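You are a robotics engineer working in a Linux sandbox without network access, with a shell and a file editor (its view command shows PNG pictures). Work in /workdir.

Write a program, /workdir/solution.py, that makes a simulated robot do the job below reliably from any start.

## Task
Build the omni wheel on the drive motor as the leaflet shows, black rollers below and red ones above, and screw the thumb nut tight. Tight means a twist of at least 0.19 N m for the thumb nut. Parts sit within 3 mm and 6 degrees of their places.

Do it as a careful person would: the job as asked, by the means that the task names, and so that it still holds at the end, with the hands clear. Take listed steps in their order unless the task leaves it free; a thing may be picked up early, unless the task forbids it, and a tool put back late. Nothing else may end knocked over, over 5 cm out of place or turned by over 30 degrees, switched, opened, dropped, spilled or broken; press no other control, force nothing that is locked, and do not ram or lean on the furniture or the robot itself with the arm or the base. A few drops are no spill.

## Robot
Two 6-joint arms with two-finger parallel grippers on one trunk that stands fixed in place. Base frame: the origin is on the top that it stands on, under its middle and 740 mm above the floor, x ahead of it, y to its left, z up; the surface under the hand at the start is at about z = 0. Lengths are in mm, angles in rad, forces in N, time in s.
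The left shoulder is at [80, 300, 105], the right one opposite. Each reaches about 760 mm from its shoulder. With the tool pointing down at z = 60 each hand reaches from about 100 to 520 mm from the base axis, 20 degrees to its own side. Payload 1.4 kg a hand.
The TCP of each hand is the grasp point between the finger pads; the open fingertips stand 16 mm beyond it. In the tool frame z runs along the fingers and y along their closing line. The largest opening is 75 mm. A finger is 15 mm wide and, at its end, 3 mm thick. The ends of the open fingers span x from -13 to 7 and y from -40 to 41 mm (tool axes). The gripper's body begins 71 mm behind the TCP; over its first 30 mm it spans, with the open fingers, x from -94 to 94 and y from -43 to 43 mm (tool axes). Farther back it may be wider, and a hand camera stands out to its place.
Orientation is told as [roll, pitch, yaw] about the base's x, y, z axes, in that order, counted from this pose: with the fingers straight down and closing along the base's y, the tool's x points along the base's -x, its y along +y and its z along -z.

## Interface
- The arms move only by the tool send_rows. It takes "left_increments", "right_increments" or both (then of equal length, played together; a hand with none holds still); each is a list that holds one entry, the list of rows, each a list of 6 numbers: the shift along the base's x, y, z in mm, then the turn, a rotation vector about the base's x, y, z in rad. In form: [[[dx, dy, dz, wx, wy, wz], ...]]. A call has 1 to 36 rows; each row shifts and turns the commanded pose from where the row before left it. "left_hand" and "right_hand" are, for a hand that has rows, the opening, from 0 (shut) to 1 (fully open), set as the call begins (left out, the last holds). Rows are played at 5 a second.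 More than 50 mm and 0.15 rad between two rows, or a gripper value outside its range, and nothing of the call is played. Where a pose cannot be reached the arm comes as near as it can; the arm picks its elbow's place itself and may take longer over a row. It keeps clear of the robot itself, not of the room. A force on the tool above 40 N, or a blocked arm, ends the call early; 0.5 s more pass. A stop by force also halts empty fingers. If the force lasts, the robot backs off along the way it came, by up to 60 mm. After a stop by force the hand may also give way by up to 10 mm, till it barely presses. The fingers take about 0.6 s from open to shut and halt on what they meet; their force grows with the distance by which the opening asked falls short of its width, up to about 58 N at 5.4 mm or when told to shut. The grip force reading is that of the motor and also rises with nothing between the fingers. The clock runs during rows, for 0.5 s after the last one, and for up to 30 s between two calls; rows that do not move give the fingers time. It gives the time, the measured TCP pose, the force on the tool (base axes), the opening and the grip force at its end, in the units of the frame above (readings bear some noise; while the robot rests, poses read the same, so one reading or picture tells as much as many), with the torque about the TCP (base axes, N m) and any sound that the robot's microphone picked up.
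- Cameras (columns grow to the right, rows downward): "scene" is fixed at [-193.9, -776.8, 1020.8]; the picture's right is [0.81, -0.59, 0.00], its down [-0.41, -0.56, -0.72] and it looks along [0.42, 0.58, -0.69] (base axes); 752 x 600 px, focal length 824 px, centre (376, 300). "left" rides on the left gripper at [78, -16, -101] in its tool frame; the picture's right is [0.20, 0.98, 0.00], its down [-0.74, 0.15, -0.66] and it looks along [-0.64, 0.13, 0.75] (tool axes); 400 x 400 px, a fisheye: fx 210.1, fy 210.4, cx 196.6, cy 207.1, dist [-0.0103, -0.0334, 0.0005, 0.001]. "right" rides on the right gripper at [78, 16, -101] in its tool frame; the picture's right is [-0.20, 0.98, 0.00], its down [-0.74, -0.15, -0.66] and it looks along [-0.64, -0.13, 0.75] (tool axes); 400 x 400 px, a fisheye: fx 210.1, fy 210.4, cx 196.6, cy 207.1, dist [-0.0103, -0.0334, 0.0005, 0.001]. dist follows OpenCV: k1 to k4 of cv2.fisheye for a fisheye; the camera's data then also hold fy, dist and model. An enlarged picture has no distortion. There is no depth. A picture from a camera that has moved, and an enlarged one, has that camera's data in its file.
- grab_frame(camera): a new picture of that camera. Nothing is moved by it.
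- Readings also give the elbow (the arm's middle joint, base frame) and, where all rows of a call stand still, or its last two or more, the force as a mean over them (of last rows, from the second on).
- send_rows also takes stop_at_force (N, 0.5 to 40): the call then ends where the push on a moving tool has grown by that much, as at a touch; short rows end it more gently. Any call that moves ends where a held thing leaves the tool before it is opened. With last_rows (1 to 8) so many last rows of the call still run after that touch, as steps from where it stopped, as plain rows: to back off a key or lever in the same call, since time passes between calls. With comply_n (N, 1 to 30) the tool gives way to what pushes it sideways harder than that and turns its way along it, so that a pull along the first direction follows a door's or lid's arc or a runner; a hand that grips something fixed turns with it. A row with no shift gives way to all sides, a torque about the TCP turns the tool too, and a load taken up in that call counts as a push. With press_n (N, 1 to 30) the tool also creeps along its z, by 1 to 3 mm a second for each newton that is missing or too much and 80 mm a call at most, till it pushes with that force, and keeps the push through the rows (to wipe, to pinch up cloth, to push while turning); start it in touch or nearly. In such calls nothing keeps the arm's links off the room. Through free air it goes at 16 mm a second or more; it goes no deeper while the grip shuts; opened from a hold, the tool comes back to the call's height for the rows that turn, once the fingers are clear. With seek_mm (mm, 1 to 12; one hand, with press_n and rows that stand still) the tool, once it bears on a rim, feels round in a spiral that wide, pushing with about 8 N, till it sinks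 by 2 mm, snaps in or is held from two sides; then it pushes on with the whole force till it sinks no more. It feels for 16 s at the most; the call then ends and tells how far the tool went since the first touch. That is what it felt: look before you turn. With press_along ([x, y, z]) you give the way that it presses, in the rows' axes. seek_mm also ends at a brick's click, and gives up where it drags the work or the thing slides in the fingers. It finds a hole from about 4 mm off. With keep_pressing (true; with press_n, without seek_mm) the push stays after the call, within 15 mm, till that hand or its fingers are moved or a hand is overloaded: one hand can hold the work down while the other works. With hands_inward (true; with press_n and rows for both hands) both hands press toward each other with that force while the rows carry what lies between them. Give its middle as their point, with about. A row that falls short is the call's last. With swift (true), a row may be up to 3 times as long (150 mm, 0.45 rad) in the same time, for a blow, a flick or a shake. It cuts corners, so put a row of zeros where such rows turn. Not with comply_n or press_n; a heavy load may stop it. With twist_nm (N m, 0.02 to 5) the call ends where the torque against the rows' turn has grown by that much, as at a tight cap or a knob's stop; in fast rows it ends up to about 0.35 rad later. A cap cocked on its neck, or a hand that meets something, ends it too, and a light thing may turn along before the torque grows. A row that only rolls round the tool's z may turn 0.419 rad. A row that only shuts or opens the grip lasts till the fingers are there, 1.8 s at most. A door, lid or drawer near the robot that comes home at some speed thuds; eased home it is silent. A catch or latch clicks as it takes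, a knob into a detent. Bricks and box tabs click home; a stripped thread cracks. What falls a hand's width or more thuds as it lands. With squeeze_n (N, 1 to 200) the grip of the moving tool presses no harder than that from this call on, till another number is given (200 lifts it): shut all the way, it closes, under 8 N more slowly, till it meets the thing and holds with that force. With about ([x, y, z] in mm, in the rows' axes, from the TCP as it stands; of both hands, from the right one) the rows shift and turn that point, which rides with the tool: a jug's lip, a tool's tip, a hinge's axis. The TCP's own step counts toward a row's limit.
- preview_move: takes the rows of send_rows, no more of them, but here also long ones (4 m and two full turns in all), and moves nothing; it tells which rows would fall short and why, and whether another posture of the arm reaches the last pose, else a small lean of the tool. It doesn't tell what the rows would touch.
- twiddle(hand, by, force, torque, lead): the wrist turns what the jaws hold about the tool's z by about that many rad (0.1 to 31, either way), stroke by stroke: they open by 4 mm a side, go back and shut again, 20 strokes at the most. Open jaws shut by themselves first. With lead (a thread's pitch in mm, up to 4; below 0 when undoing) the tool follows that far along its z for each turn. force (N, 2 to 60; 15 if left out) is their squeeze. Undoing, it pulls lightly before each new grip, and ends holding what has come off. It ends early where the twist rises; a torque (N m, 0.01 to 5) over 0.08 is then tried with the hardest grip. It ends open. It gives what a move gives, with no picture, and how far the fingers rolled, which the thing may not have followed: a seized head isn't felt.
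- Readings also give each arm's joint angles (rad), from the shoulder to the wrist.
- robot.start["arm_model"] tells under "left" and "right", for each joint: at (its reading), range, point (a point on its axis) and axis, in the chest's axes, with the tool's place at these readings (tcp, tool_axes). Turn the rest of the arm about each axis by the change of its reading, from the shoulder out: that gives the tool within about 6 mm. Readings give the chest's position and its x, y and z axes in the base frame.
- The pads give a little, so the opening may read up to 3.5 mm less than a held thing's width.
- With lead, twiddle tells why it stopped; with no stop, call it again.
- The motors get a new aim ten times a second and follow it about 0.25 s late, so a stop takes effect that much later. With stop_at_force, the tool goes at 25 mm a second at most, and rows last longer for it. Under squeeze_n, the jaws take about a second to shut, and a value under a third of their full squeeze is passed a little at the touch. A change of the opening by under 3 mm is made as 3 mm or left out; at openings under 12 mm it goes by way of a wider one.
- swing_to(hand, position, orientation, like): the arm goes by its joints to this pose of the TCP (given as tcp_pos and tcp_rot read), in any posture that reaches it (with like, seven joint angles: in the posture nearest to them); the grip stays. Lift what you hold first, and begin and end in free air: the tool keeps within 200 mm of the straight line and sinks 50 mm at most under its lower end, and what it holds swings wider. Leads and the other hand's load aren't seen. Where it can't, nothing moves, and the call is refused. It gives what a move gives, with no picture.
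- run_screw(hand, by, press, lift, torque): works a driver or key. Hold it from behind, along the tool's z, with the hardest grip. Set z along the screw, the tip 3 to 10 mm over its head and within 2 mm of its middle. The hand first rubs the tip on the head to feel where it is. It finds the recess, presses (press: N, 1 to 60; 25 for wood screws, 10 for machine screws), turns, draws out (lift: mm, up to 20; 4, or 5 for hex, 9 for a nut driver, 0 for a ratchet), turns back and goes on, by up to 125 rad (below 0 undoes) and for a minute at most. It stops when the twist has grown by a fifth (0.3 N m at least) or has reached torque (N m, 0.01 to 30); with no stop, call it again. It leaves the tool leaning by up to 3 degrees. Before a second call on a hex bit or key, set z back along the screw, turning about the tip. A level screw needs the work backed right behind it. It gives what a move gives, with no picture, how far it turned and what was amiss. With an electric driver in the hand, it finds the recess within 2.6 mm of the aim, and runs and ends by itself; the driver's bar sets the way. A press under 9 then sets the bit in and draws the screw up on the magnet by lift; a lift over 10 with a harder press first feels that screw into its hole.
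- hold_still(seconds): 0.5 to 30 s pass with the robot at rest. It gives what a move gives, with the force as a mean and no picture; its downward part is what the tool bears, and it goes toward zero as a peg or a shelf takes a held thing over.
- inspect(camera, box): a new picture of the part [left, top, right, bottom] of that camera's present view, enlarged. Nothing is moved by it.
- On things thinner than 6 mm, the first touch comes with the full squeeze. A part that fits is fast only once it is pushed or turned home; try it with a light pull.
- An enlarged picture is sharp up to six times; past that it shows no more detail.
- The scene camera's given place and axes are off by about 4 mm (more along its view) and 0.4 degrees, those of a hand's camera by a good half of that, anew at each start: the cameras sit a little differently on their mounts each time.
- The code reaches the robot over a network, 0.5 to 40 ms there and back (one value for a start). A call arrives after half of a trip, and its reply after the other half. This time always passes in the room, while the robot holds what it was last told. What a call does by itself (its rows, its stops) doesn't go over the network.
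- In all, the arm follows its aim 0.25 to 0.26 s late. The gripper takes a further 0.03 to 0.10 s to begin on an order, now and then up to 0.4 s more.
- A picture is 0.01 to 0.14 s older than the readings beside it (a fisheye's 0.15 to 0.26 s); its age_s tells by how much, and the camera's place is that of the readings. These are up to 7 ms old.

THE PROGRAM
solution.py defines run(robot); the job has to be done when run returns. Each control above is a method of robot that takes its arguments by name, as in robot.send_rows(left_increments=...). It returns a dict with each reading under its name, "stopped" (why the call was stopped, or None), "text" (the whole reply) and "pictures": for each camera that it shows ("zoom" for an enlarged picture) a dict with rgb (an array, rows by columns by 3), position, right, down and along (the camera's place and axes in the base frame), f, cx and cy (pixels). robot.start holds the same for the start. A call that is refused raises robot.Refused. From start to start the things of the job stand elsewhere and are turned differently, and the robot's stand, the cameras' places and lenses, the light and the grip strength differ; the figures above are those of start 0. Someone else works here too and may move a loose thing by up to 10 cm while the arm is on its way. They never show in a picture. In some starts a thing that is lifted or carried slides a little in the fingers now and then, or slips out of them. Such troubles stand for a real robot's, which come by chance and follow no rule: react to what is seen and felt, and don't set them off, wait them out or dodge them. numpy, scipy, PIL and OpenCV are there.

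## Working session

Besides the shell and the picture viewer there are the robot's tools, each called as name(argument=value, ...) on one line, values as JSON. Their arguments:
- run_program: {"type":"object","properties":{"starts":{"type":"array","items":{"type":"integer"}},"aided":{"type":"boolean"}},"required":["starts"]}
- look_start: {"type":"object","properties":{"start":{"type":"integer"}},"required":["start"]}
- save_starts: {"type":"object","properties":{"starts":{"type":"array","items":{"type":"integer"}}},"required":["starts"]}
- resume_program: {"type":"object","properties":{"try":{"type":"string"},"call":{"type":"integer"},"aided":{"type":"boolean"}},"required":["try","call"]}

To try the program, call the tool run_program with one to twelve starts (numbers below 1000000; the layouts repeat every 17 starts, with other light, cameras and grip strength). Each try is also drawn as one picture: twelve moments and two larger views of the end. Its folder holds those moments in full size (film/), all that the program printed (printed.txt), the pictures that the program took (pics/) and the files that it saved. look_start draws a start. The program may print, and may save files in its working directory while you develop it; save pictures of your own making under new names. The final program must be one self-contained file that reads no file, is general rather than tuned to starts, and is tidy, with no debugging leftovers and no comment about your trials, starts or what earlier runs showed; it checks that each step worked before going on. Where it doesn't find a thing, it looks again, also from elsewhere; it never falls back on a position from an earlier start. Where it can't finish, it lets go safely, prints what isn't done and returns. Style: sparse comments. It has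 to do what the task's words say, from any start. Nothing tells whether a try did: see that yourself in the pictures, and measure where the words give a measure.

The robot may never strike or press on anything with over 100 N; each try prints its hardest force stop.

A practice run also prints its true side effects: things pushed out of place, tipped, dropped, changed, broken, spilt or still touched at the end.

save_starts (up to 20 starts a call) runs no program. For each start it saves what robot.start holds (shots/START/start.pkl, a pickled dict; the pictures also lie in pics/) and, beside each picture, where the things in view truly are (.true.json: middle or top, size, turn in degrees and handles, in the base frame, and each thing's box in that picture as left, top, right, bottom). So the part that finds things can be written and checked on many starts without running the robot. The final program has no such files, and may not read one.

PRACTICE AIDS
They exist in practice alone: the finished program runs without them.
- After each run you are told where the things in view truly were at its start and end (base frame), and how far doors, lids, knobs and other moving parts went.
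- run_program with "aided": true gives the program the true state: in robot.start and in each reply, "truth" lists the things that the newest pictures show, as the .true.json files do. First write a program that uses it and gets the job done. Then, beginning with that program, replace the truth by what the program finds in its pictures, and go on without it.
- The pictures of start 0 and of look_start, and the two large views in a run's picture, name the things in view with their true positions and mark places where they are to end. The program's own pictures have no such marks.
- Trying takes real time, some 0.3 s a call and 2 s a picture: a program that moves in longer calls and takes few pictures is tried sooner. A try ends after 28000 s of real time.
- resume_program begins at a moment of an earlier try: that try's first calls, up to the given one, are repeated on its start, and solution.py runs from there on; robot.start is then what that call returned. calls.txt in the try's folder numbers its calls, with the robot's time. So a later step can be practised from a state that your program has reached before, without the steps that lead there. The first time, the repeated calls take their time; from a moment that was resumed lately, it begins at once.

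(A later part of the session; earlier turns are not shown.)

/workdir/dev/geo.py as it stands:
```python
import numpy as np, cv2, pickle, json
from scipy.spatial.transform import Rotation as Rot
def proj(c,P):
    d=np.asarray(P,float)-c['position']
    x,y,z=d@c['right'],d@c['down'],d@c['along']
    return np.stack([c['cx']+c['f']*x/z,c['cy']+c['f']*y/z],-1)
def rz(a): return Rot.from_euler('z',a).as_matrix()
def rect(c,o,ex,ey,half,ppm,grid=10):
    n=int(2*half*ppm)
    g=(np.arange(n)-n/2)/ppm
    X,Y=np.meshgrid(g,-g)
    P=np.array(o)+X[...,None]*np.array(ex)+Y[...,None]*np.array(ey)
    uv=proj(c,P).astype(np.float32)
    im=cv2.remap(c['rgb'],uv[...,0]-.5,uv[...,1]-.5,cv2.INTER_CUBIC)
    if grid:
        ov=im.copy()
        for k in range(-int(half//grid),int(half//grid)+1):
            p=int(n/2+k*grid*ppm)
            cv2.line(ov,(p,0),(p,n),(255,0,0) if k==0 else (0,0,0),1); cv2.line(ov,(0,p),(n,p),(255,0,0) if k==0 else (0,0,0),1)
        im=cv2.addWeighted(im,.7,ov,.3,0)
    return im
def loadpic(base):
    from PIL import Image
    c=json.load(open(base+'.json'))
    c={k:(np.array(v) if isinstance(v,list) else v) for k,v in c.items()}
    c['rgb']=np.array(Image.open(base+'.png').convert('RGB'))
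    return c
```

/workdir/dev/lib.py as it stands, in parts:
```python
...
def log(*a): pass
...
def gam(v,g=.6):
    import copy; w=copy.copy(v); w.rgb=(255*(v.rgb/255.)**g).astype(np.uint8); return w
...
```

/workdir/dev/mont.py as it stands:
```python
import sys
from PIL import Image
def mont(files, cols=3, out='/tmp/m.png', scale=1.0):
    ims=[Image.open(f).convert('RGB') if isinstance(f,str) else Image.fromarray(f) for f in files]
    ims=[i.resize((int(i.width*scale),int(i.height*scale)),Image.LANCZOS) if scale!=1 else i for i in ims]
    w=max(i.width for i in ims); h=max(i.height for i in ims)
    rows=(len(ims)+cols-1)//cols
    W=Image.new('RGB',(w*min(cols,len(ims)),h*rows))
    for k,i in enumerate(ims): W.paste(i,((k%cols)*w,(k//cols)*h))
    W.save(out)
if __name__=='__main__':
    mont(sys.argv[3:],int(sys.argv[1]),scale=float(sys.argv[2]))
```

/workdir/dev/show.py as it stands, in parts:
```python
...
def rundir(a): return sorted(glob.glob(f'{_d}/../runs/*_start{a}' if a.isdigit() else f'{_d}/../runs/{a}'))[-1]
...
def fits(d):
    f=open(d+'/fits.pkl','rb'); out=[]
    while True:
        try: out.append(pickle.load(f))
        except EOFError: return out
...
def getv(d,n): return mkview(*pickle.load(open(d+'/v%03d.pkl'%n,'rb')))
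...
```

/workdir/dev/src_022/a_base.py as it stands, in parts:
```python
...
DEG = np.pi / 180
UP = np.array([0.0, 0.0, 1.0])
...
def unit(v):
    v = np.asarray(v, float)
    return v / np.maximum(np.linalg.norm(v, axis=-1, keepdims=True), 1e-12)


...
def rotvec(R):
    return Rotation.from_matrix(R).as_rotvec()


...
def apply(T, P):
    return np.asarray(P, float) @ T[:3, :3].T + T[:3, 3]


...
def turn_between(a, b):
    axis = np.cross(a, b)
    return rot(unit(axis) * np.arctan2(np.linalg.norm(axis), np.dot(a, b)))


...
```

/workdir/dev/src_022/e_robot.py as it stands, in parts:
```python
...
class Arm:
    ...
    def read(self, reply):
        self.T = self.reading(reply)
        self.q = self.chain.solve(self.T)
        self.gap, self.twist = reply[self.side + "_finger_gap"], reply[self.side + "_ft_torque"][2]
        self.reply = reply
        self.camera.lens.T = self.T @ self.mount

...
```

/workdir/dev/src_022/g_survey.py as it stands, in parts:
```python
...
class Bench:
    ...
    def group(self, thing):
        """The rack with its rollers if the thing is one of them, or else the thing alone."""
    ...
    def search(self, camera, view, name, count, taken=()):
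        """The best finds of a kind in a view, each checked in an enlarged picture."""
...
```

```bash
cd /workdir/dev; python3 st.py 022; cat build.py; cat exp/dbg.py; cat show.py
```

```text
100 lines 105 pecks 13 plate 6 strokes 21 ['right', '110.00', '40.00'] z 136.26 127.29 steps 79 0.14 0.13 0.16 0.14 0.13 0.12 0.12 0.16 0.28 0.30 0.09 0.39 0.43 0.44 free [0.07, 0.13, 0.19]
t66 lines 74 pecks 8 plate 5 strokes 24 ['right', '90.00', '35.00'] z 136.34 127.56 steps 75 0.11 0.11 0.11 0.11 0.15 0.11 0.10 0.13 0.22 0.28 0.34 0.43 0.37 0.44 free [0.08, 0.13, 0.17]
t68 lines 68 pecks 8 plate 6 strokes 17 ['right', '130.00', '15.00'] z 136.63 127.83 steps 54 0.13 0.13 0.10 0.14 0.12 0.10 0.12 0.23 0.25 0.32 0.34 0.39 0.44 0.45 free [0.09, 0.13, 0.17]
t69 lines 67 pecks 8 plate 5 strokes 18 ['left', '125.00', '15.00'] z 136.37 127.57 steps 76 0.15 0.11 0.14 0.11 0.10 0.13 0.15 0.11 0.17 0.23 0.27 0.36 0.43 0.44 free [0.07, 0.11, 0.17]
t70 lines 68 pecks 8 plate 5 strokes 17 ['left', '130.00', '10.00'] z 136.84 128.24 steps 36 0.09 0.10 0.13 0.10 0.10 0.17 0.24 0.35 0.39 0.39 0.41 0.37 0.41 0.44 free [0.04, 0.09, 0.13]
t72 lines 66 pecks 8 plate 6 strokes 18 ['right', '120.00', '20.00'] z 135.82 127.57 steps 81 0.13 0.13 0.13 0.11 0.11 0.10 0.15 0.21 0.29 0.39 0.40 0.46 0.42 0.46 free [0.08, 0.13, 0.17]
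t75 lines 70 pecks 8 plate 6 strokes 17 ['left', '130.00', '10.00'] z 136.56 127.86 steps 78 0.11 0.12 0.11 0.13 0.08 0.13 0.14 0.19 0.34 0.35 0.38 0.40 0.41 0.44 free [0.07, 0.11, 0.15]
t77 lines 62 pecks 8 plate 5 strokes 18 ['left', '125.00', '25.00'] z 136.28 127.71 steps 78 0.10 0.10 0.12 0.14 0.14 0.10 0.11 0.18 0.26 0.35 0.37 0.42 0.46 0.43 free [0.05, 0.11, 0.17]
t78 lines 72 pecks 8 plate 6 strokes 21 ['left', '105.00', '40.00'] z 136.18 127.43 steps 81 0.14 0.19 0.13 0.16 0.13 0.13 0.14 0.10 0.22 0.29 0.35 0.42 0.48 0.43 free [0.1, 0.14, 0.19]
t83 lines 85 pecks 10 plate 5 strokes 24 ['right', '95.00', '35.00'] z 136.47 127.51 steps 74 0.12 0.11 0.13 0.14 0.16 0.11 0.20 0.26 0.33 0.37 0.39 0.45 0.42 0.55 free [0.07, 0.13, 0.16]
t84 lines 68 pecks 8 plate 5 strokes 17 ['left', '130.00', '20.00'] z 136.37 127.81 steps 62 0.16 0.11 0.12 0.14 0.13 0.18 0.28 0.31 0.17 0.12 0.12 0.81 0.21 0.43 free [0.07, 0.12, 0.17]
t95 lines 114 pecks 11 plate 8 strokes 20 ['left', '115.00', '40.00'] z 136.31 127.81 steps 80 0.14 0.12 0.15 0.13 0.16 0.10 0.14 0.12 0.24 0.31 0.32 0.37 0.43 0.44 free [0.09, 0.15, 0.18]
"""build.py            final program (debug lines stripped)
build.py dbg [extra]  with exp/dbg.py logging (and extra files at the end)"""
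import glob,sys,os,re
d=os.path.dirname(os.path.abspath(__file__))
src=''.join(open(f).read() for f in sorted(glob.glob(d+'/src/[a-z]_*.py')))
if len(sys.argv)==1: src=re.sub(r'(?m)^ *log\(.*\n','',src)
else: src+=''.join(open(f).read() for f in [d+'/exp/dbg.py']+sys.argv[2:])
open(d+'/../solution.py','w').write(src.rstrip()+'\n')

import pickle, time
np.set_printoptions(precision=1,suppress=True,linewidth=170)
_LOG=open('log.txt','w'); _N=[0]; _V=[]
def log(*a):
    print(*[('%.2f'%x if isinstance(x,(float,np.floating)) else x) for x in a],file=_LOG,flush=True)
def o6(x): return np.r_[x[:3],np.array(x[3:])/DEG]
_view0=Camera.view
def _view(self,data):
    v=_view0(self,data); v.n=_N[0]; _N[0]+=1
    pickle.dump((v.rgb,v.T,v.f,v.c,v.tint,v.k,v.fixed),open('v%03d.pkl'%v.n,'wb')); return v
Camera.view=_view
_fit0=fit
def _nm(s): return next((n for n,x in SHAPES.items() if x is s),'FINGER' if s is FINGER else 'PALM' if s is PALM else 'LINK' if s is LINK else 'SHEET' if s is SHEET else 'FITTINGS')
def fit(views,parts,T,prior=None,blockers=(),reaches=(16,8,4),limit=400):
    f=_fit0(views,parts,T,prior,blockers,reaches,limit)
    if limit>=400:
        ns=[getattr(v,'n',-1) for v in views]
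        pickle.dump((ns,[(_nm(s),L) for s,L in parts],T,prior,[(_nm(s),L) for s,L in blockers],reaches,f.T,f.score),_FITS); _FITS.flush()
        log('  fit',ns,_nm(parts[0][0]),'s',f.score,'n',f.count,'d',o6(offset(f.T,T)))
    return f
_FITS=open('fits.pkl','wb')
NAMES={'drive':'motor','white':'white','blue':'blue','yellow':'yellow','black':'black','red':'red','thumb':'nut','round':'block','wheel':'leaflet','roller':'rack'}
def tpose(t):
    n=NAMES[t['name'].split()[0]]; c=np.array(t['centre'],float)
    if n not in('black','red'): c[2]-=t['size'][2]/2
    if n in('motor','rack','leaflet','block'): c[2]=0
    return n,upright(c,t['yaw']*DEG)
def tell(robot,side,*names):
    r=robot.grab_frame(camera=side)
    log('TRUTH',*[(t['name'].split()[0],t['centre'],t['yaw'],t['tilt']) for t in r['truth'] if NAMES[t['name'].split()[0]] in names])
_sb=Setback.__init__
def _sbi(self,*a): log('SETBACK',*a); _sb(self,*a)
Setback.__init__=_sbi
_lock0=lock_on
def lock_on(view,name,starts,blockers=(),riders=()):
    f=_lock0(view,name,starts,blockers,riders)
    pickle.dump((getattr(view,'n',-1),name,starts,[(_nm(s),L) for s,L in blockers],[(_nm(s),L) for s,L in riders],f.T,f.score),_LOCK); _LOCK.flush(); return f
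_LOCK=open('locks.pkl','wb')
_survey0=Bench.survey
def _survey(self):
    t=time.process_time(); _survey0(self)
    log('SURVEY','%.0fs'%(time.process_time()-t),'motor',self.motor[:2,3],yaw_of(self.motor)/DEG,*[(x.name,x.place.round(),round(yaw_of(x.T)/DEG)) for x in self.things[1:]])
    pickle.dump((self.motor,[(x.name,x.T) for x in self.things]),open('survey%d.pkl'%_N[0],'wb'))
Bench.survey=_survey
_play0=Arm.play; _P=[0]
def _play(self,*a,**k):
    _P[0]+=1
    if _P[0]+_N[0]>1150: raise RuntimeError('budget')
    _play0(self,*a,**k)
Arm.play=_play
_add0=Work.add
def _add(self,name):
    log('ADD',name,'call',_P[0]+_N[0],'t',self.arm.reply['time'],'cpu',time.process_time()); _add0(self,name)
Work.add=_add
from lib import *
import sys,glob
def rundir(a): return sorted(glob.glob(f'{_d}/../runs/*_start{a}' if a.isdigit() else f'{_d}/../runs/{a}'))[-1]
import lib; _d=os.path.dirname(os.path.abspath(lib.__file__))
def fits(d):
    f=open(d+'/fits.pkl','rb'); out=[]
    while True:
        try: out.append(pickle.load(f))
        except EOFError: return out
SH=dict(SHAPES,FINGER=FINGER,PALM=PALM,LINK=LINK,SHEET=SHEET,FITTINGS=FITTINGS)
def getv(d,n): return mkview(*pickle.load(open(d+'/v%03d.pkl'%n,'rb')))
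if __name__=='__main__':
    d=rundir(sys.argv[1]); F=fits(d); ims=[]
    for a in sys.argv[2:]:
        raw=a.endswith('r'); n=int(a.rstrip('r')); v=gam(getv(d,n),.8); im=v.rgb.copy(); last={}
        for ns,parts,T0,prior,bl,reaches,T,sc in F:
            if n in ns and not raw: last[(parts[0][0],tuple((T[:3,3]/25).round()))]=(parts,T,bl)
        for k,(parts,T,bl) in enumerate(last.values()):
            overlay(v,[(SH[s],T@L) for s,L in parts],[(SH[s],L) for s,L in bl],im=im,col=[(255,0,255),(255,120,0),(0,160,0)][k%3])
        cv2.putText(im,str(n),(4,16),0,.55,(255,0,0),2); ims.append(cv2.resize(im,(int(400*im.shape[1]/im.shape[0]),400))[:,:500])
    mont(ims,min(4,len(ims)))
```

```bash
cd /workdir/runs; grep -v "^  mv" 022_start95/log.txt | awk '/PLAN nut/{f=1} f' | head -120 | cut -c1-220
```

```text
PLAN nut 5.11 right pitch 50.00 [-5.9  0.  21.1] [  0.   0. 127.]
  fit [304] nut s 0.89 n 114 d [ 0.5 -0.1 -0.2 -0.2 -0.2  0.4]
  fit [304] nut s 0.89 n 114 d [ 0.1 -0.  -0.1  0.  -0.1 -0.3]
spot nut 0.89 114 [ 2.3 -2.2  0.3 -1.9 -0.8 -0.8]
  fit [305] nut s 0.62 n 139 d [-2.3  0.2  1.4  0.4 -0.   0.7]
pick 20 [  0.3  -3.5 -29.8  -1.4  -1.3  -0.7]
  fit [306] nut s 0.73 n 133 d [-1.9  2.4  0.3  0.1  0.9 -0. ]
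pick 0 [ -3.4   3.  -21.9   0.1   1.3   0.3]
  fit [307] nut s 0.43 n 94 d [ 0.6  1.5 -0.8  0.1  1.2  0.3]
  fit [307] nut s 0.67 n 89 d [ 0.1 -0.  -0.  -0.1 -0.  -0.9]
  fit [307] nut s 0.66 n 90 d [ 0.3 -0.1 -0.  -0.1 -0.  -1.5]
pick 0 [6.8 3.8 1.3 0.1 4.1 0. ]
  fit [308] nut s 0.35 n 146 d [-0.5 -1.2  0.2  1.5 -1.2 -0.1]
  fit [308] nut s 0.73 n 136 d [ 0.1 -0.  -0.  -0.   0.   1.2]
  fit [308] nut s 0.73 n 136 d [-0.   0.   0.   0.  -0.  -0.2]
pick 0 [-3.5 -3.2 -0.2 -0.6 -4.4  0.2]
  fit [309] nut s 0.62 n 141 d [-0.2  0.6 -0.2 -0.3 -0.   0.2]
pick 0 [-2.6  0.1 -4.7 -0.5  0.7  0.2]
  fit [310] nut s 0.47 n 96 d [ 3.2 -0.8 -0.6 -0.2  1.   0.2]
pick 0 [ 4.1  0.   1.  -0.6  0.3  0.1]
  fit [311] nut s 0.49 n 97 d [ 2.8 -0.9 -0.8 -0.7  0.6  0.1]
gap 34.60 21.90
  fit [312] nut s 0.64 n 87 d [ 0.6  0.3 -0.9  2.7  3.7 -0.9]
held [-5.4  1.4  2.  -1.8 -5.7 -0.2] 34.60
  fit [313] motor s 0.71 n 241 d [ 0.  -0.4  0.1 -0.2  0.   0.2]
  fit [313] motor s 0.71 n 247 d [-0.1 -0.2  0.  -0.1 -0.1  0.1]
spot motor 0.71 247 [ 3.6  5.8  4.8  1.2 -2.3  1. ]
  fit [314, 315] nut s 0.68 n 163 d [ 0.6  1.   0.2 -0.1 -0.1 -0.2]
  fit [314, 315] motor s 0.73 n 199 d [-0.  -0.7  0.1 -0.4  0.1  0.1]
  fit [314, 315] yellow s 0.80 n 342 d [ 0.3  0.3 -0.3 -0.  -0.1 -0.1]
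line 8 above 27.60 miss [-3.   4.7] turn [ 1.4 -1.5  0. ]
  fit [316, 317] nut s 0.70 n 163 d [ 0.1 -0.1 -0.1  0.1 -0.8  0.2]
  fit [316, 317] motor s 0.61 n 298 d [-1.4 -0.6 -0.4 -0.  -0.2 -0.1]
  fit [316, 317] yellow s 0.79 n 372 d [ 0.2  0.1 -0.1 -0.1  0.2  0.1]
line 8 above 2.31 miss [-0.8  0.7] turn [-0.1  0.9  0. ]
  fit [318, 319] nut s 0.71 n 163 d [ 0.3  0.3 -0.2 -0.1 -0.   0.2]
  fit [318, 319] motor s 0.61 n 293 d [ 0.6 -0.5  0.8  0.  -0.2 -0.2]
  fit [318, 319] yellow s 0.78 n 351 d [ 0.1  0.2 -0.1  0.   0.1  0.1]
line 8 above 2.81 miss [-0.5  0.4] turn [-0.   0.7  0. ]
  fit [320, 321] nut s 0.71 n 163 d [-0.1 -0.   0.2  0.2  0.1  0.3]
  fit [320, 321] motor s 0.65 n 328 d [-0.1 -0.7 -0.3 -0.1  0.1 -0.1]
  fit [320, 321] yellow s 0.77 n 385 d [ 0.1  0.2 -0.1  0.1 -0.   0.1]
nut left 4.70
  fit [322, 323] nut s 0.71 n 161 d [ 0.2  0.1 -0.  -0.  -0.   0.2]
  fit [322, 323] motor s 0.58 n 303 d [-0.1  0.  -1.3 -0.  -0.1 -0. ]
  fit [322, 323] yellow s 0.76 n 366 d [ 0.2  0.1 -0.1 -0.1  0.2 -0. ]
nut left 4.96
line 8 above -0.04 miss [-2.2 -2.6] turn [-0.7  0.4 -0. ]
  fit [324, 325] nut s 0.70 n 161 d [ 0.3 -0.1 -0.1 -0.2  0.   0.2]
  fit [324, 325] motor s 0.73 n 238 d [ 0.5  0.4  1.4  0.4 -0.2  0. ]
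  fit [324, 325] yellow s 0.81 n 355 d [ 0.1  0.  -0.1 -0.3  0.1 -0.1]
line 8 above 13.20 miss [0.5 0.8] turn [0.1 0.1 0. ]
  fit [326, 327] nut s 0.69 n 163 d [-0.3 -0.2  0.1  0.1  0.   0.3]
  fit [326, 327] motor s 0.69 n 268 d [-0.2 -0.5  0.2  0.1 -0.2 -0.1]
  fit [326, 327] yellow s 0.80 n 360 d [ 0.1  0.  -0.  -0.1  0.2  0.1]
line 8 above 7.82 miss [0.2 0.5] turn [-0.   0.1  0. ]
  fit [328, 329] nut s 0.69 n 163 d [ 0.2  0.3 -0.1 -0.  -0.1  0.2]
  fit [328, 329] motor s 0.63 n 315 d [-0.6  0.3 -0.1 -0.1  0.   0.1]
  fit [328, 329] yellow s 0.77 n 393 d [ 0.1  0.1 -0.1  0.   0.1  0. ]
nut left 4.63
  fit [330, 331] nut s 0.72 n 161 d [-0.1 -0.3 -0.2 -0.  -0.   0.3]
  fit [330, 331] motor s 0.61 n 295 d [ 0.1 -0.1 -1.3 -0.  -0.1  0. ]
  fit [330, 331] yellow s 0.77 n 384 d [ 0.2  0.1 -0.1 -0.   0.2  0.1]
nut left 4.81
line 8 above -0.19 miss [-0.8 -2.3] turn [-0.7 -0.1 -0. ]
  fit [332, 333] nut s 0.69 n 163 d [-0.3 -0.   0.3 -0.  -0.   0.3]
  fit [332, 333] motor s 0.60 n 298 d [-0.4 -0.2  2.1  0.1 -0.1  0. ]
  fit [332, 333] yellow s 0.78 n 356 d [ 0.2  0.2 -0.1  0.  -0.  -0. ]
line 8 above 2.13 miss [ 0.9 -0.4] turn [-0.2 -0.2 -0. ]
  fit [334, 335] nut s 0.70 n 162 d [ 0.3  0.2 -0.3 -0.  -0.1  0.2]
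  fit [334, 335] motor s 0.70 n 258 d [ 0.1  0.4 -0.1  0.1 -0.3 -0.1]
  fit [334, 335] yellow s 0.80 n 364 d [ 0.1 -0.1 -0.  -0.1  0.2 -0.1]
line 8 above 7.50 miss [-0.2 -0.1] turn [-0.1  0.3  0. ]
  fit [336, 337] nut s 0.69 n 160 d [-0.1 -0.3  0.1 -0.1  0.1  0.3]
  fit [336, 337] motor s 0.62 n 320 d [ 0.1 -1.1 -0.5 -0.   0.  -0.1]
  fit [336, 337] yellow s 0.77 n 394 d [ 0.1  0.1 -0.1  0.   0.1  0.1]
nut left 4.68
  fit [338, 339] nut s 0.71 n 162 d [-0.1  0.5  0.1  0.1 -0.   0.2]
  fit [338, 339] motor s 0.61 n 305 d [-0.2 -0.1 -1.2 -0.  -0.1 -0. ]
  fit [338, 339] yellow s 0.76 n 372 d [ 0.1  0.1 -0.1 -0.   0.1  0. ]
nut left 4.85
line 8 above -0.15 miss [-1.7 -2.9] turn [-0.7  0.1 -0. ]
  fit [340, 341] nut s 0.69 n 163 d [-0.2 -0.   0.3 -0.1 -0.1  0.3]
  fit [340, 341] motor s 0.70 n 264 d [-0.1  0.7  2.   0.1 -0.2  0. ]
  fit [340, 341] yellow s 0.80 n 357 d [ 0.2  0.  -0.  -0.   0.1 -0.1]
line 8 above 6.10 miss [1.  1.6] turn [0.3 0.1 0. ]
  fit [342, 343] nut s 0.70 n 160 d [ 0.3 -0.2 -0.5  0.1 -0.   0.1]
  fit [342, 343] motor s 0.68 n 275 d [ 0.1 -0.4 -0.4  0.1 -0.3 -0. ]
  fit [342, 343] yellow s 0.80 n 365 d [ 0.1 -0.1  0.  -0.1  0.2  0. ]
line 8 above 4.61 miss [-0.7  0.5] turn [0.1 0.3 0. ]
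  fit [344, 345] nut s 0.70 n 162 d [-0.2  0.2 -0.  -0.   0.1  0.2]
  fit [344, 345] motor s 0.70 n 260 d [-0.3  0.6 -0.2  0.2 -0.2  0.2]
  fit [344, 345] yellow s 0.81 n 361 d [ 0.1 -0.  -0.  -0.2  0.2 -0.1]
line 8 above 9.27 miss [-0.5  0.5] turn [0.1 0.  0. ]
  fit [346, 347] nut s 0.69 n 162 d [ 0.1  0.1  0.2 -0.1  0.1  0.2]
  fit [346, 347] motor s 0.70 n 260 d [ 0.1 -0.3  0.3  0.1 -0.2 -0.1]
  fit [346, 347] yellow s 0.81 n 360 d [ 0.1  0.  -0.  -0.1  0.2  0. ]
line 8 above 9.41 miss [-0.5  0.3] turn [ 0.1 -0.2  0. ]
  fit [348, 349] nut s 0.70 n 162 d [ 0.3 -0.1  0.1  0.2 -0.2  0.2]
  fit [348, 349] motor s 0.61 n 314 d [-0.4 -0.4  0.1 -0.1 -0.   0. ]
  fit [348, 349] yellow s 0.76 n 386 d [ 0.1  0.1 -0.1  0.   0.1  0.1]
nut left 4.70
  fit [350, 351] nut s 0.70 n 162 d [-0.2  0.1  0.2  0.  -0.2  0.2]
  fit [350, 351] motor s 0.62 n 294 d [-0.7  0.5 -1.4  0.  -0.1  0.1]
  fit [350, 351] yellow s 0.76 n 361 d [ 0.2  0.1 -0.1 -0.1  0.2 -0. ]
nut left 5.07
SETBACK the nut does not go on the shaft
doubts {'white': 0.0, 'black': 0.0, 'blue': 0.0, 'red': 0.0, 'yellow': 0.0, 'nut': 0.0, 'motor': 0.0, 'rack': 9.0}
SURVEY 0s motor [486.   53.6] 103.45 ('leaflet', array([ 437., -398.,    0.]), 178)
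ADD nut call 604 t 602.50 cpu 105.35
  fit [353] motor s 0.74 n 225 d [ 0.1  0.  -0.1 -0.  -0.1 -0.2]
  fit [353] motor s 0.73 n 226 d [ 0.  -0.  -0.  -0.   0.  -0.1]
spot motor 0.73 226 [ 5.7  1.   4.4  1.3 -2.2 -0.5]
  fit [354, 355] nut s 0.70 n 162 d [-0.4 -0.6 -0.5 -0.2  0.1  0.2]
  fit [354, 355] motor s 0.72 n 197 d [-0.1 -0.6  0.2 -0.4  0.1  0.1]
  fit [354, 355] yellow s 0.82 n 355 d [ 0.3  0.2 -0.2 -0.  -0.1 -0.2]
line 8 above 31.90 miss [ 0.6 -2.6] turn [ 0.9 -1.7  0. ]
  fit [356, 357] nut s 0.69 n 163 d [ 0.4  0.2 -0.1 -0.1  0.3  0.2]
  fit [356, 357] motor s 0.69 n 296 d [-1.2 -0.2  0.2 -0.  -0.3 -0.1]
  fit [356, 357] yellow s 0.79 n 382 d [ 0.1  0.  -0.  -0.1  0.2  0.1]
```

```bash
cd /workdir/dev; python3 show.py 022_start95 312 320r 321r 321 322r 323r 328r 329r; grep -v "^  mv" ../runs/022_start95/log.txt | awk '/ADD nut call 604/{f=1} f' | grep -v "  fit" | head -90 | cut -c1-200
```

```text
ADD nut call 604 t 602.50 cpu 105.35
spot motor 0.73 226 [ 5.7  1.   4.4  1.3 -2.2 -0.5]
line 8 above 31.90 miss [ 0.6 -2.6] turn [ 0.9 -1.7  0. ]
line 8 above 4.09 miss [-0.1 -1.3] turn [ 0.  -0.1  0. ]
line 8 above 2.64 miss [-1.1  0.7] turn [0.4 0.8 0. ]
line 8 above 8.40 miss [ 0.6 -0.8] turn [0. 0. 0.]
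line 8 above 8.24 miss [-0.2  0.1] turn [0.2 0.4 0. ]
nut left 4.69
nut left 5.10
line 8 above 0.10 miss [-3.1 -2.7] turn [-0.6  0.4 -0. ]
line 8 above 10.44 miss [-0.4  0.2] turn [-0.   0.1 -0. ]
nut left 4.71
nut left 4.86
line 8 above -0.14 miss [-1.3 -3.8] turn [-1.  -0.5 -0. ]
line 8 above 3.80 miss [-1.1  0.4] turn [0.1 0.1 0. ]
line 8 above 10.74 miss [ 0.2 -0. ] turn [-0.  -0.4 -0. ]
nut left 4.66
nut left 4.72
line 8 above -0.28 miss [-0.4 -2. ] turn [-0.6 -1.  -0. ]
line 8 above 1.56 miss [0.1 0.8] turn [ 0.1 -0.8 -0. ]
line 8 above 8.79 miss [0.2 0.9] turn [ 0.1 -0.8 -0. ]
line 8 above 9.36 miss [0.2 0.4] turn [-0. -1. -0.]
nut left 4.70
nut left 4.11
SETBACK the nut does not go on the shaft
doubts {'white': 0.0, 'black': 0.0, 'blue': 0.0, 'red': 0.0, 'yellow': 0.0, 'nut': 0.0, 'motor': 0.0, 'rack': 9.0}
SURVEY 0s motor [487.5  52.1] 102.99 ('leaflet', array([ 437., -398.,    0.]), 178)
ADD nut call 667 t 602.50 cpu 111.61
spot motor 0.70 230 [ 5.   2.3  4.6  1.4 -2.3 -0.1]
line 8 above 35.32 miss [-1.7 -0. ] turn [ 0.7 -2.  -0. ]
line 8 above 1.28 miss [-4.8 -2.5] turn [-3.7  2.4 -0.1]
line 8 above 13.25 miss [-1.7  1.2] turn [ 0.2 -0.2  0. ]
line 8 above 13.00 miss [-0.1  0.7] turn [ 0.5 -1.   0. ]
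line 8 above 4.53 miss [0.1 2.5] turn [ 2.8 -1.9  0.1]
line 8 above 1.10 miss [ 1.4 -0.7] turn [ 0.7 -0.3  0. ]
line 8 above 8.23 miss [0.3 0.5] turn [ 0.9 -0.   0. ]
nut left 4.85
nut left 0.08
LIES nut [-0.4  0.8  0.5  0.   0.2 -0. ] 0.83 z 136.53 yaw 103.23
SWEEP left 115.00 40.00
spot motor 0.67 242 [-2.1 -9.5  1.6 -0.4 -1.  -0.9]
LIES nut [ 0.1  0.1  0.5  0.4  0.2 -0. ] 0.73 z 136.49 yaw 102.20
spot motor 0.66 243 [ 4.9 -3.9  4.4 -1.3 -1.7  1. ]
LIES nut [-0.2  0.1 -0.1  0.1 -0.1 -0. ] 0.77 z 136.42 yaw 102.60
spot motor 0.65 238 [ 6.3  0.5  3.7 -0.6 -2.5 -0.4]
LIES nut [-0.1 -0.  -0.2  0.2  0.1 -0. ] 0.74 z 136.21 yaw 102.53
bend [-2.5 -0.7 -3.   0.2  0.4 -0.3] [-1.1 -0.6  0.7 -0.4  0.3  0.1]
LIES nut [ 0.   0.1  0.1 -0.   0.2  0. ] 0.77 z 136.31 yaw 102.38
stroke 136.31 0.33 [-0.4 -0.4 -9.2  0.8  0.7 -0.1]
LIES nut [ 0.1  0.1 -0.4 -0.1  0.1 -0. ] 0.80 z 135.90 yaw 102.67
stroke 135.90 0.67 [-1.3 -0.4 -2.3  0.2  0.5  0.5]
LIES nut [-0.   0.  -0.7 -0.   0.1  0. ] 0.79 z 135.45 yaw 102.39
stroke 135.45 1.00 [ 0.3 -0.7 -6.3  0.6  0.5 -0.3]
LIES nut [-0.1  0.  -1.   0.1  0.   0. ] 0.74 z 134.89 yaw 102.63
stroke 134.89 0.67 [ -6.9   4.9 -11.7   1.6   2.7   0.1]
LIES nut [-0.1  0.  -0.5 -0.   0.1 -0. ] 0.79 z 134.92 yaw 102.69
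stroke 134.92 1.33 [ 4.2 -2.9 -0.5 -0.4 -1.1  0.1]
LIES nut [-0.1  0.  -0.4 -0.   0.2 -0. ] 0.80 z 134.51 yaw 102.69
stroke 134.51 1.33 [ 2.1 -0.5 -0.9 -0.3 -0.3  0.1]
LIES nut [-0.   0.1 -0.9  0.1  0.   0. ] 0.78 z 133.96 yaw 102.62
stroke 133.96 1.33 [ 1.2 -2.2 -4.9  0.1  0.4  0. ]
LIES nut [ 0.   0.1 -1.  -0.   0.2 -0. ] 0.79 z 133.49 yaw 102.57
stroke 133.49 0.67 [-0.1 -0.3 -5.1  0.4  0.3  0. ]
LIES nut [-0.   0.  -0.9 -0.   0.1 -0. ] 0.78 z 133.04 yaw 102.59
stroke 133.04 1.00 [ 1.2 -1.  -5.8  0.2  0.6  0. ]
LIES nut [-0.1  0.  -0.9  0.1  0.1  0. ] 0.77 z 132.60 yaw 102.72
stroke 132.60 1.00 [ 1.1 -0.4 -6.1  0.4  0.5  0.4]
LIES nut [-0.1 -0.  -1.  -0.   0.1  0. ] 0.77 z 131.99 yaw 102.61
stroke 131.99 0.67 [ 0.3 -0.7 -6.9  0.5  0.4 -0.2]
LIES nut [-0.   0.  -1.   0.   0.1 -0. ] 0.77 z 131.61 yaw 102.65
stroke 131.61 1.00 [ 0.9 -0.8 -8.1  0.4  0.8  0.1]
LIES nut [-0.1  0.  -0.9  0.1  0.1  0. ] 0.77 z 131.12 yaw 102.64
stroke 131.12 1.00 [-0.6  0.  -9.8  0.8  1.1 -0.1]
LIES nut [-0.2 -0.  -1.   0.1  0.1 -0. ] 0.79 z 130.64 yaw 102.70
stroke 130.64 1.00 [ 0.8 -1.8 -5.5  0.2  0.2  0.2]
LIES nut [-0.1  0.  -0.9  0.   0.2  0. ] 0.77 z 130.17 yaw 102.70
stroke 130.17 1.00 [ 0.5 -0.4 -4.5  0.1  0.3  0.1]
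LIES nut [-0.1  0.  -0.9  0.   0.2 -0. ] 0.75 z 129.73 yaw 102.77
stroke 129.73 1.00 [ 1.1  0.1 -7.4  0.7  0.8  0.1]
LIES nut [-0.1 -0.1 -1.   0.   0.2  0. ] 0.79 z 129.20 yaw 102.68
stroke 129.20 1.00 [-0.1 -0.6 -7.   0.6  0.6 -0.1]
twist 0.10 0.10 [ -1.7   1.8 -17.6  15.3  11.3  21.6]
twist 0.20 0.15 [ -3.1   0.5 -15.3  12.1   6.7  15.7]
twist 0.30 0.12 [-1.5 -3.8 -7.1  4.6 11.5 14.5]
twist 0.40 0.14 [-2.3 -7.2 -0.8 -3.1  8.1  8.6]
twist 0.50 0.14 [-3.1 -5.8 -3.3 -1.6  5.1  8. ]
twist 0.60 0.13 [-2.7 -4.  -6.3  1.1  6.5 10.1]
twist 0.70 0.16 [-1.7 -1.7 -9.8  3.2  8.3 13.4]
twist 0.80 0.13 [-2.6 -4.  -5.8 -1.8  4.4 10.1]
twist 0.90 0.12 [-3.5 -1.4 -9.8  1.3  2.1  8.7]
```

View /tmp/m.png

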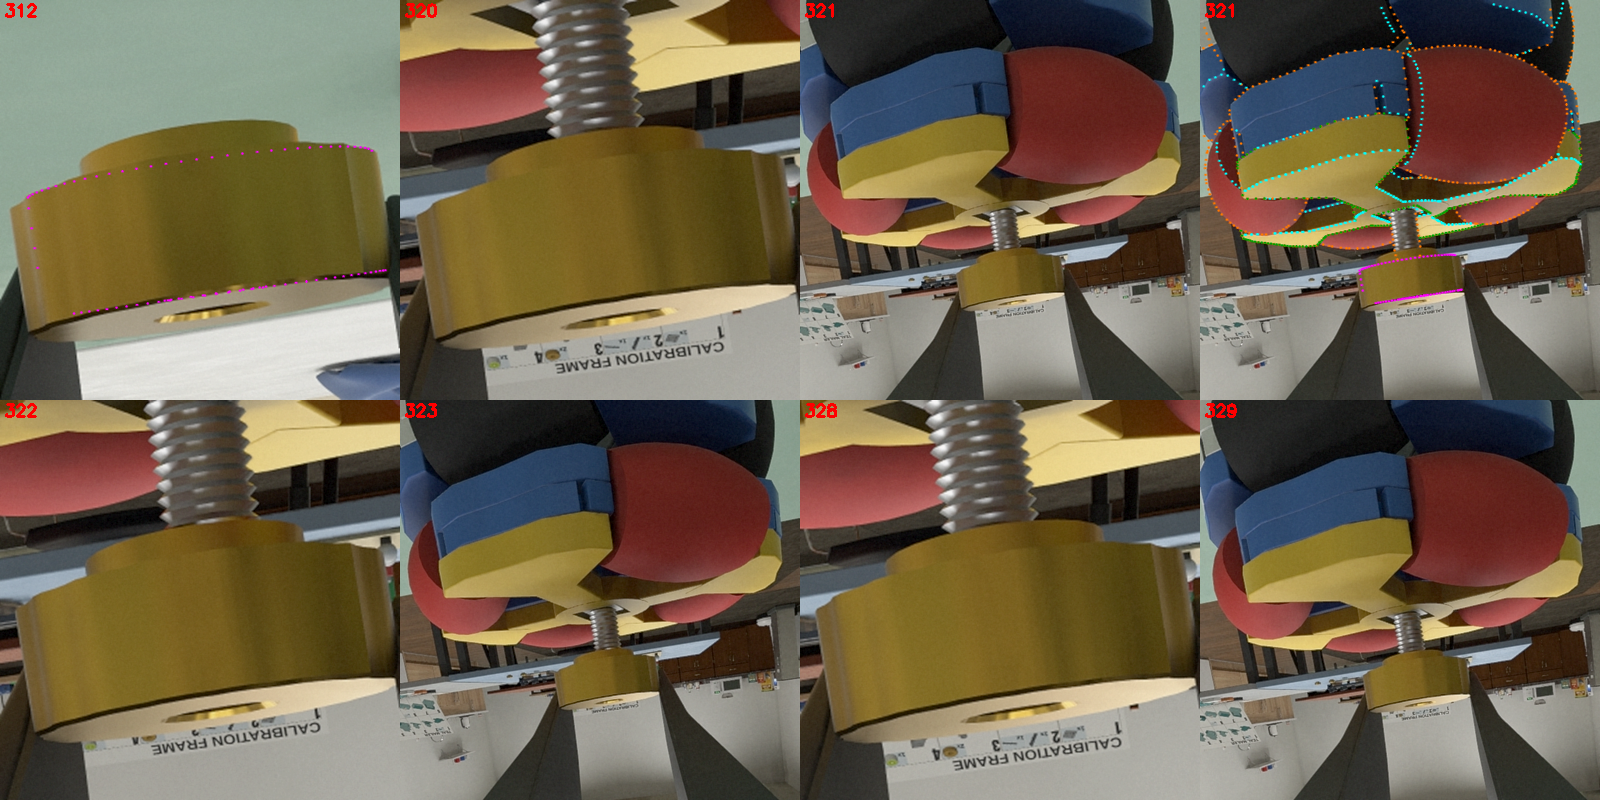

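```bash
cd /workdir/dev; cat lib.py; cat > nb.py <<'E'
from show import *
import glob,re
for d in sorted(glob.glob('/workdir/runs/02[12]_start*')):
    F=fits(d); L=open(d+'/log.txt').read().splitlines()
    idx=[i for i,l in enumerate(L) if l.startswith('nut left')]
    if not idx: continue
    i=idx[-1]
    ns=eval(re.search(r'fit (\[.*?\])',L[i-1]).group(1))
    fs=[f for f in F if f[0]==ns]
    X=[f for f in fs if f[1][0][0]=='nut'][-1][6]; Y=[f for f in fs if f[1][0][0]=='yellow'][-1][6]
    v=getv(d,ns[0]); a=unit((X[:3,3]-v.eye)); el=np.degrees(np.arcsin(-a[2])); h=unit(a*[1,1,0]); s=np.cross(UP,h)
    e=X[:3,3]-apply(Y,[0,0,16]); e=e-Y[:3,2]*(e@Y[:3,2])
    print(d[-12:],len(idx),ns,L[i],'elev %.0f'%el,'away %.2f side %.2f'%(e@h,e@s), 'tilt', np.round(rotvec(turn_between(Y[:3,2],X[:3,2]))/DEG,1))
E
python3 nb.py
```

```text
import glob, pickle, json, os, time
_d=os.path.dirname(os.path.abspath(__file__))
for _f in sorted(glob.glob(_d+'/src/[a-y]_*.py')):
    exec(compile(open(_f).read(),_f,'exec'))
from mont import mont
from geo import loadpic
np.set_printoptions(precision=2,suppress=True,linewidth=160)
def overlay(view,items,blockers=(),up=1,col=(255,0,255),im=None):
    if im is None: im=cv2.resize(view.rgb,None,fx=up,fy=up,interpolation=cv2.INTER_CUBIC)
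    p,t,o,ol,c=visible_edges(view,items,blockers,1500)
    for uv,l in zip(view.project(p),ol):
        q=(uv+.5)*up-.5
        cv2.circle(im,(int(q[0]*16),int(q[1]*16)),10,col if l else (0,255,255),-1,cv2.LINE_AA,4)
    return im
I4=np.eye(4)
def log(*a): pass
def o6(x): return np.r_[x[:3],np.array(x[3:])/DEG]
exec(open(_d+'/exp/common.py').read())
def rectv(view,o,ex,ey,hx,hy,ppm,gam=0.6,grid=10):
    a=(np.arange(int(2*hx*ppm))+.5)/ppm-hx; b=(np.arange(int(2*hy*ppm))+.5)/ppm-hy
    P=np.array(o,float)+a[None,:,None]*np.array(ex,float)+b[:,None,None]*np.array(ey,float)
    im=cv2.remap(view.rgb,view.project(P).astype(np.float32),None,cv2.INTER_CUBIC)
    im=(255*(im/255.)**gam).astype(np.uint8)
    if grid:
        for u in np.arange(-200,201,grid):
            for w in np.arange(-200,201,grid):
                cv2.circle(im,(int((u+hx)*ppm),int((w+hy)*ppm)),2 if (u==0 or w==0) else 1,(255,0,0) if (u==0 or w==0) else (255,255,0),-1)
    return im
NAMES={'drive':'motor','white':'white','blue':'blue','yellow':'yellow','black':'black','red':'red','thumb':'nut','round':'block','wheel':'leaflet','roller':'rack'}
def tpose(t):
    n=NAMES[t['name'].split()[0]]; c=np.array(t['centre'],float)
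    if n not in('black','red'): c[2]-=t['size'][2]/2
    if n in('motor','rack','leaflet','block'): c[2]=0
    return n,upright(c,t['yaw']*DEG)
def layout(s):
    T={}
    for c in ('scene','left','right'):
        for t in json.load(open(f'{_d}/../shots/{s}/pics/000_{c}.true.json'))['things']: T[(t['name'],tuple(t['centre']))]=t
    return [tpose(t) for t in T.values()]
def startof(s): return pickle.load(open(f'{_d}/../shots/{s}/start.pkl','rb'))
def mkview(rgb,T,f,c,tint,k=None,fixed=False):
    v=View.__new__(View); v.fixed=fixed; v.rgb=rgb; v.T=T; v.f=f; v.c=c; v.tint=tint; v.k=k; v.size=np.array(rgb.shape[1::-1]); v.smooth=cv2.GaussianBlur(rgb.astype(np.float32),(0,0),.7); return v
def gam(v,g=.6):
    import copy; w=copy.copy(v); w.rgb=(255*(v.rgb/255.)**g).astype(np.uint8); return w
def rackof(L):
    rs=[T for n,T in L if n in('red','black')]
    return upright(np.mean([T[:3,3] for T in rs],0)*[1,1,0],yaw_of(rs[0])) if len(rs)==8 else None
def sv(s):
    d=glob.glob(f'{_d}/../runs/016_start{s}')[0]; out,tr=pickle.load(open(d+'/survey.pkl','rb'))
    return {k:mkview(*pickle.load(open(d+'/v%03d.pkl'%n,'rb'))) for k,n in out.items()},[tpose(t) for t in tr]
SV=[17,19,20,21,23,24,27,28,30,31,32,33]
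/021_start54 1 [261, 262] nut left 0.26 elev 41 away 0.38 side -0.15 tilt [1.  0.4 0. ]
/021_start55 1 [329, 330] nut left -0.16 elev 35 away 0.90 side 0.19 tilt [ 0.9  0.3 -0. ]
/021_start56 1 [284, 285] nut left 0.63 elev 33 away 0.02 side 0.12 tilt [-0.3  0.2 -0. ]
/021_start57 1 [273, 274] nut left 0.49 elev 27 away -0.36 side 0.36 tilt [-0.2  0.5  0. ]
/021_start59 1 [294, 295] nut left 1.76 elev 41 away -0.78 side 0.51 tilt [ 0.8  1.6 -0. ]
/021_start60 2 [295, 296] nut left 0.13 elev 35 away 0.49 side -0.00 tilt [ 0.2 -0.8  0. ]
/021_start62 7 [291, 292] nut left -0.55 elev 37 away 1.31 side 0.15 tilt [ 0.4 -1.1  0.1]
/021_start63 1 [281, 282] nut left -0.08 elev 32 away 1.17 side 0.20 tilt [-0.2 -0.5  0. ]
/021_start64 1 [306, 307] nut left 0.90 elev 33 away -0.93 side -0.40 tilt [-0.8  0.  -0. ]
/021_start65 2 [269, 270] nut left 1.13 elev 29 away -1.98 side 0.24 tilt [-0.   0.6  0. ]
/021_start66 2 [368, 369] nut left 0.67 elev 28 away -0.88 side -0.08 tilt [-0.3  0.5 -0. ]
022_start100 2 [363, 364] nut left 0.08 elev 29 away 0.13 side 0.20 tilt [ 0.7 -0.2  0.1]
/022_start66 1 [276, 277] nut left 0.77 elev 26 away -1.05 side 0.18 tilt [-0.4  0.1 -0. ]
/022_start68 1 [291, 292] nut left 1.17 elev 36 away -1.83 side 0.50 tilt [-0.3  0.4 -0. ]
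/022_start69 1 [265, 266] nut left -0.25 elev 38 away 0.93 side 0.27 tilt [-0.2 -0.7 -0. ]
/022_start70 1 [274, 275] nut left 0.15 elev 51 away 0.90 side 0.05 tilt [ 0.2 -1.5 -0. ]
/022_start72 1 [263, 264] nut left 0.84 elev 37 away -1.24 side 0.03 tilt [-0.3 -1.  -0. ]
/022_start75 1 [268, 269] nut left -0.25 elev 41 away 0.99 side -0.11 tilt [ 1.2 -0.9 -0.1]
/022_start77 1 [274, 275] nut left 1.09 elev 39 away -1.00 side 0.10 tilt [-0.1  0.9 -0. ]
/022_start78 1 [272, 273] nut left 0.61 elev 14 away -1.23 side -0.18 tilt [-0. -0. -0.]
/022_start83 1 [424, 425] nut left 0.67 elev 26 away -0.77 side -0.23 tilt [-0.4  0.1 -0. ]
/022_start84 2 [279, 280] nut left 0.35 elev 28 away 0.47 side 0.05 tilt [-0.3 -0.2  0. ]
/022_start95 18 [412, 413] nut left 0.08 elev 6 away 4.48 side -0.61 tilt [0.5 0.4 0. ]
```

```bash
cd /workdir/dev; python3 - <<'E'
from show import *
ims=[]
for d,ns in (('022_start70',(272,274)),('022_start75',(268,)),('022_start78',(272,)),('022_start95',(305,412)),('022_start68',(291,)),('021_start65',(269,))):
    for n in ns:
        v=gam(getv(rundir(d),n),.8); ims.append(v.rgb)
mont(ims,4)
E
```

```text
(no output)
```

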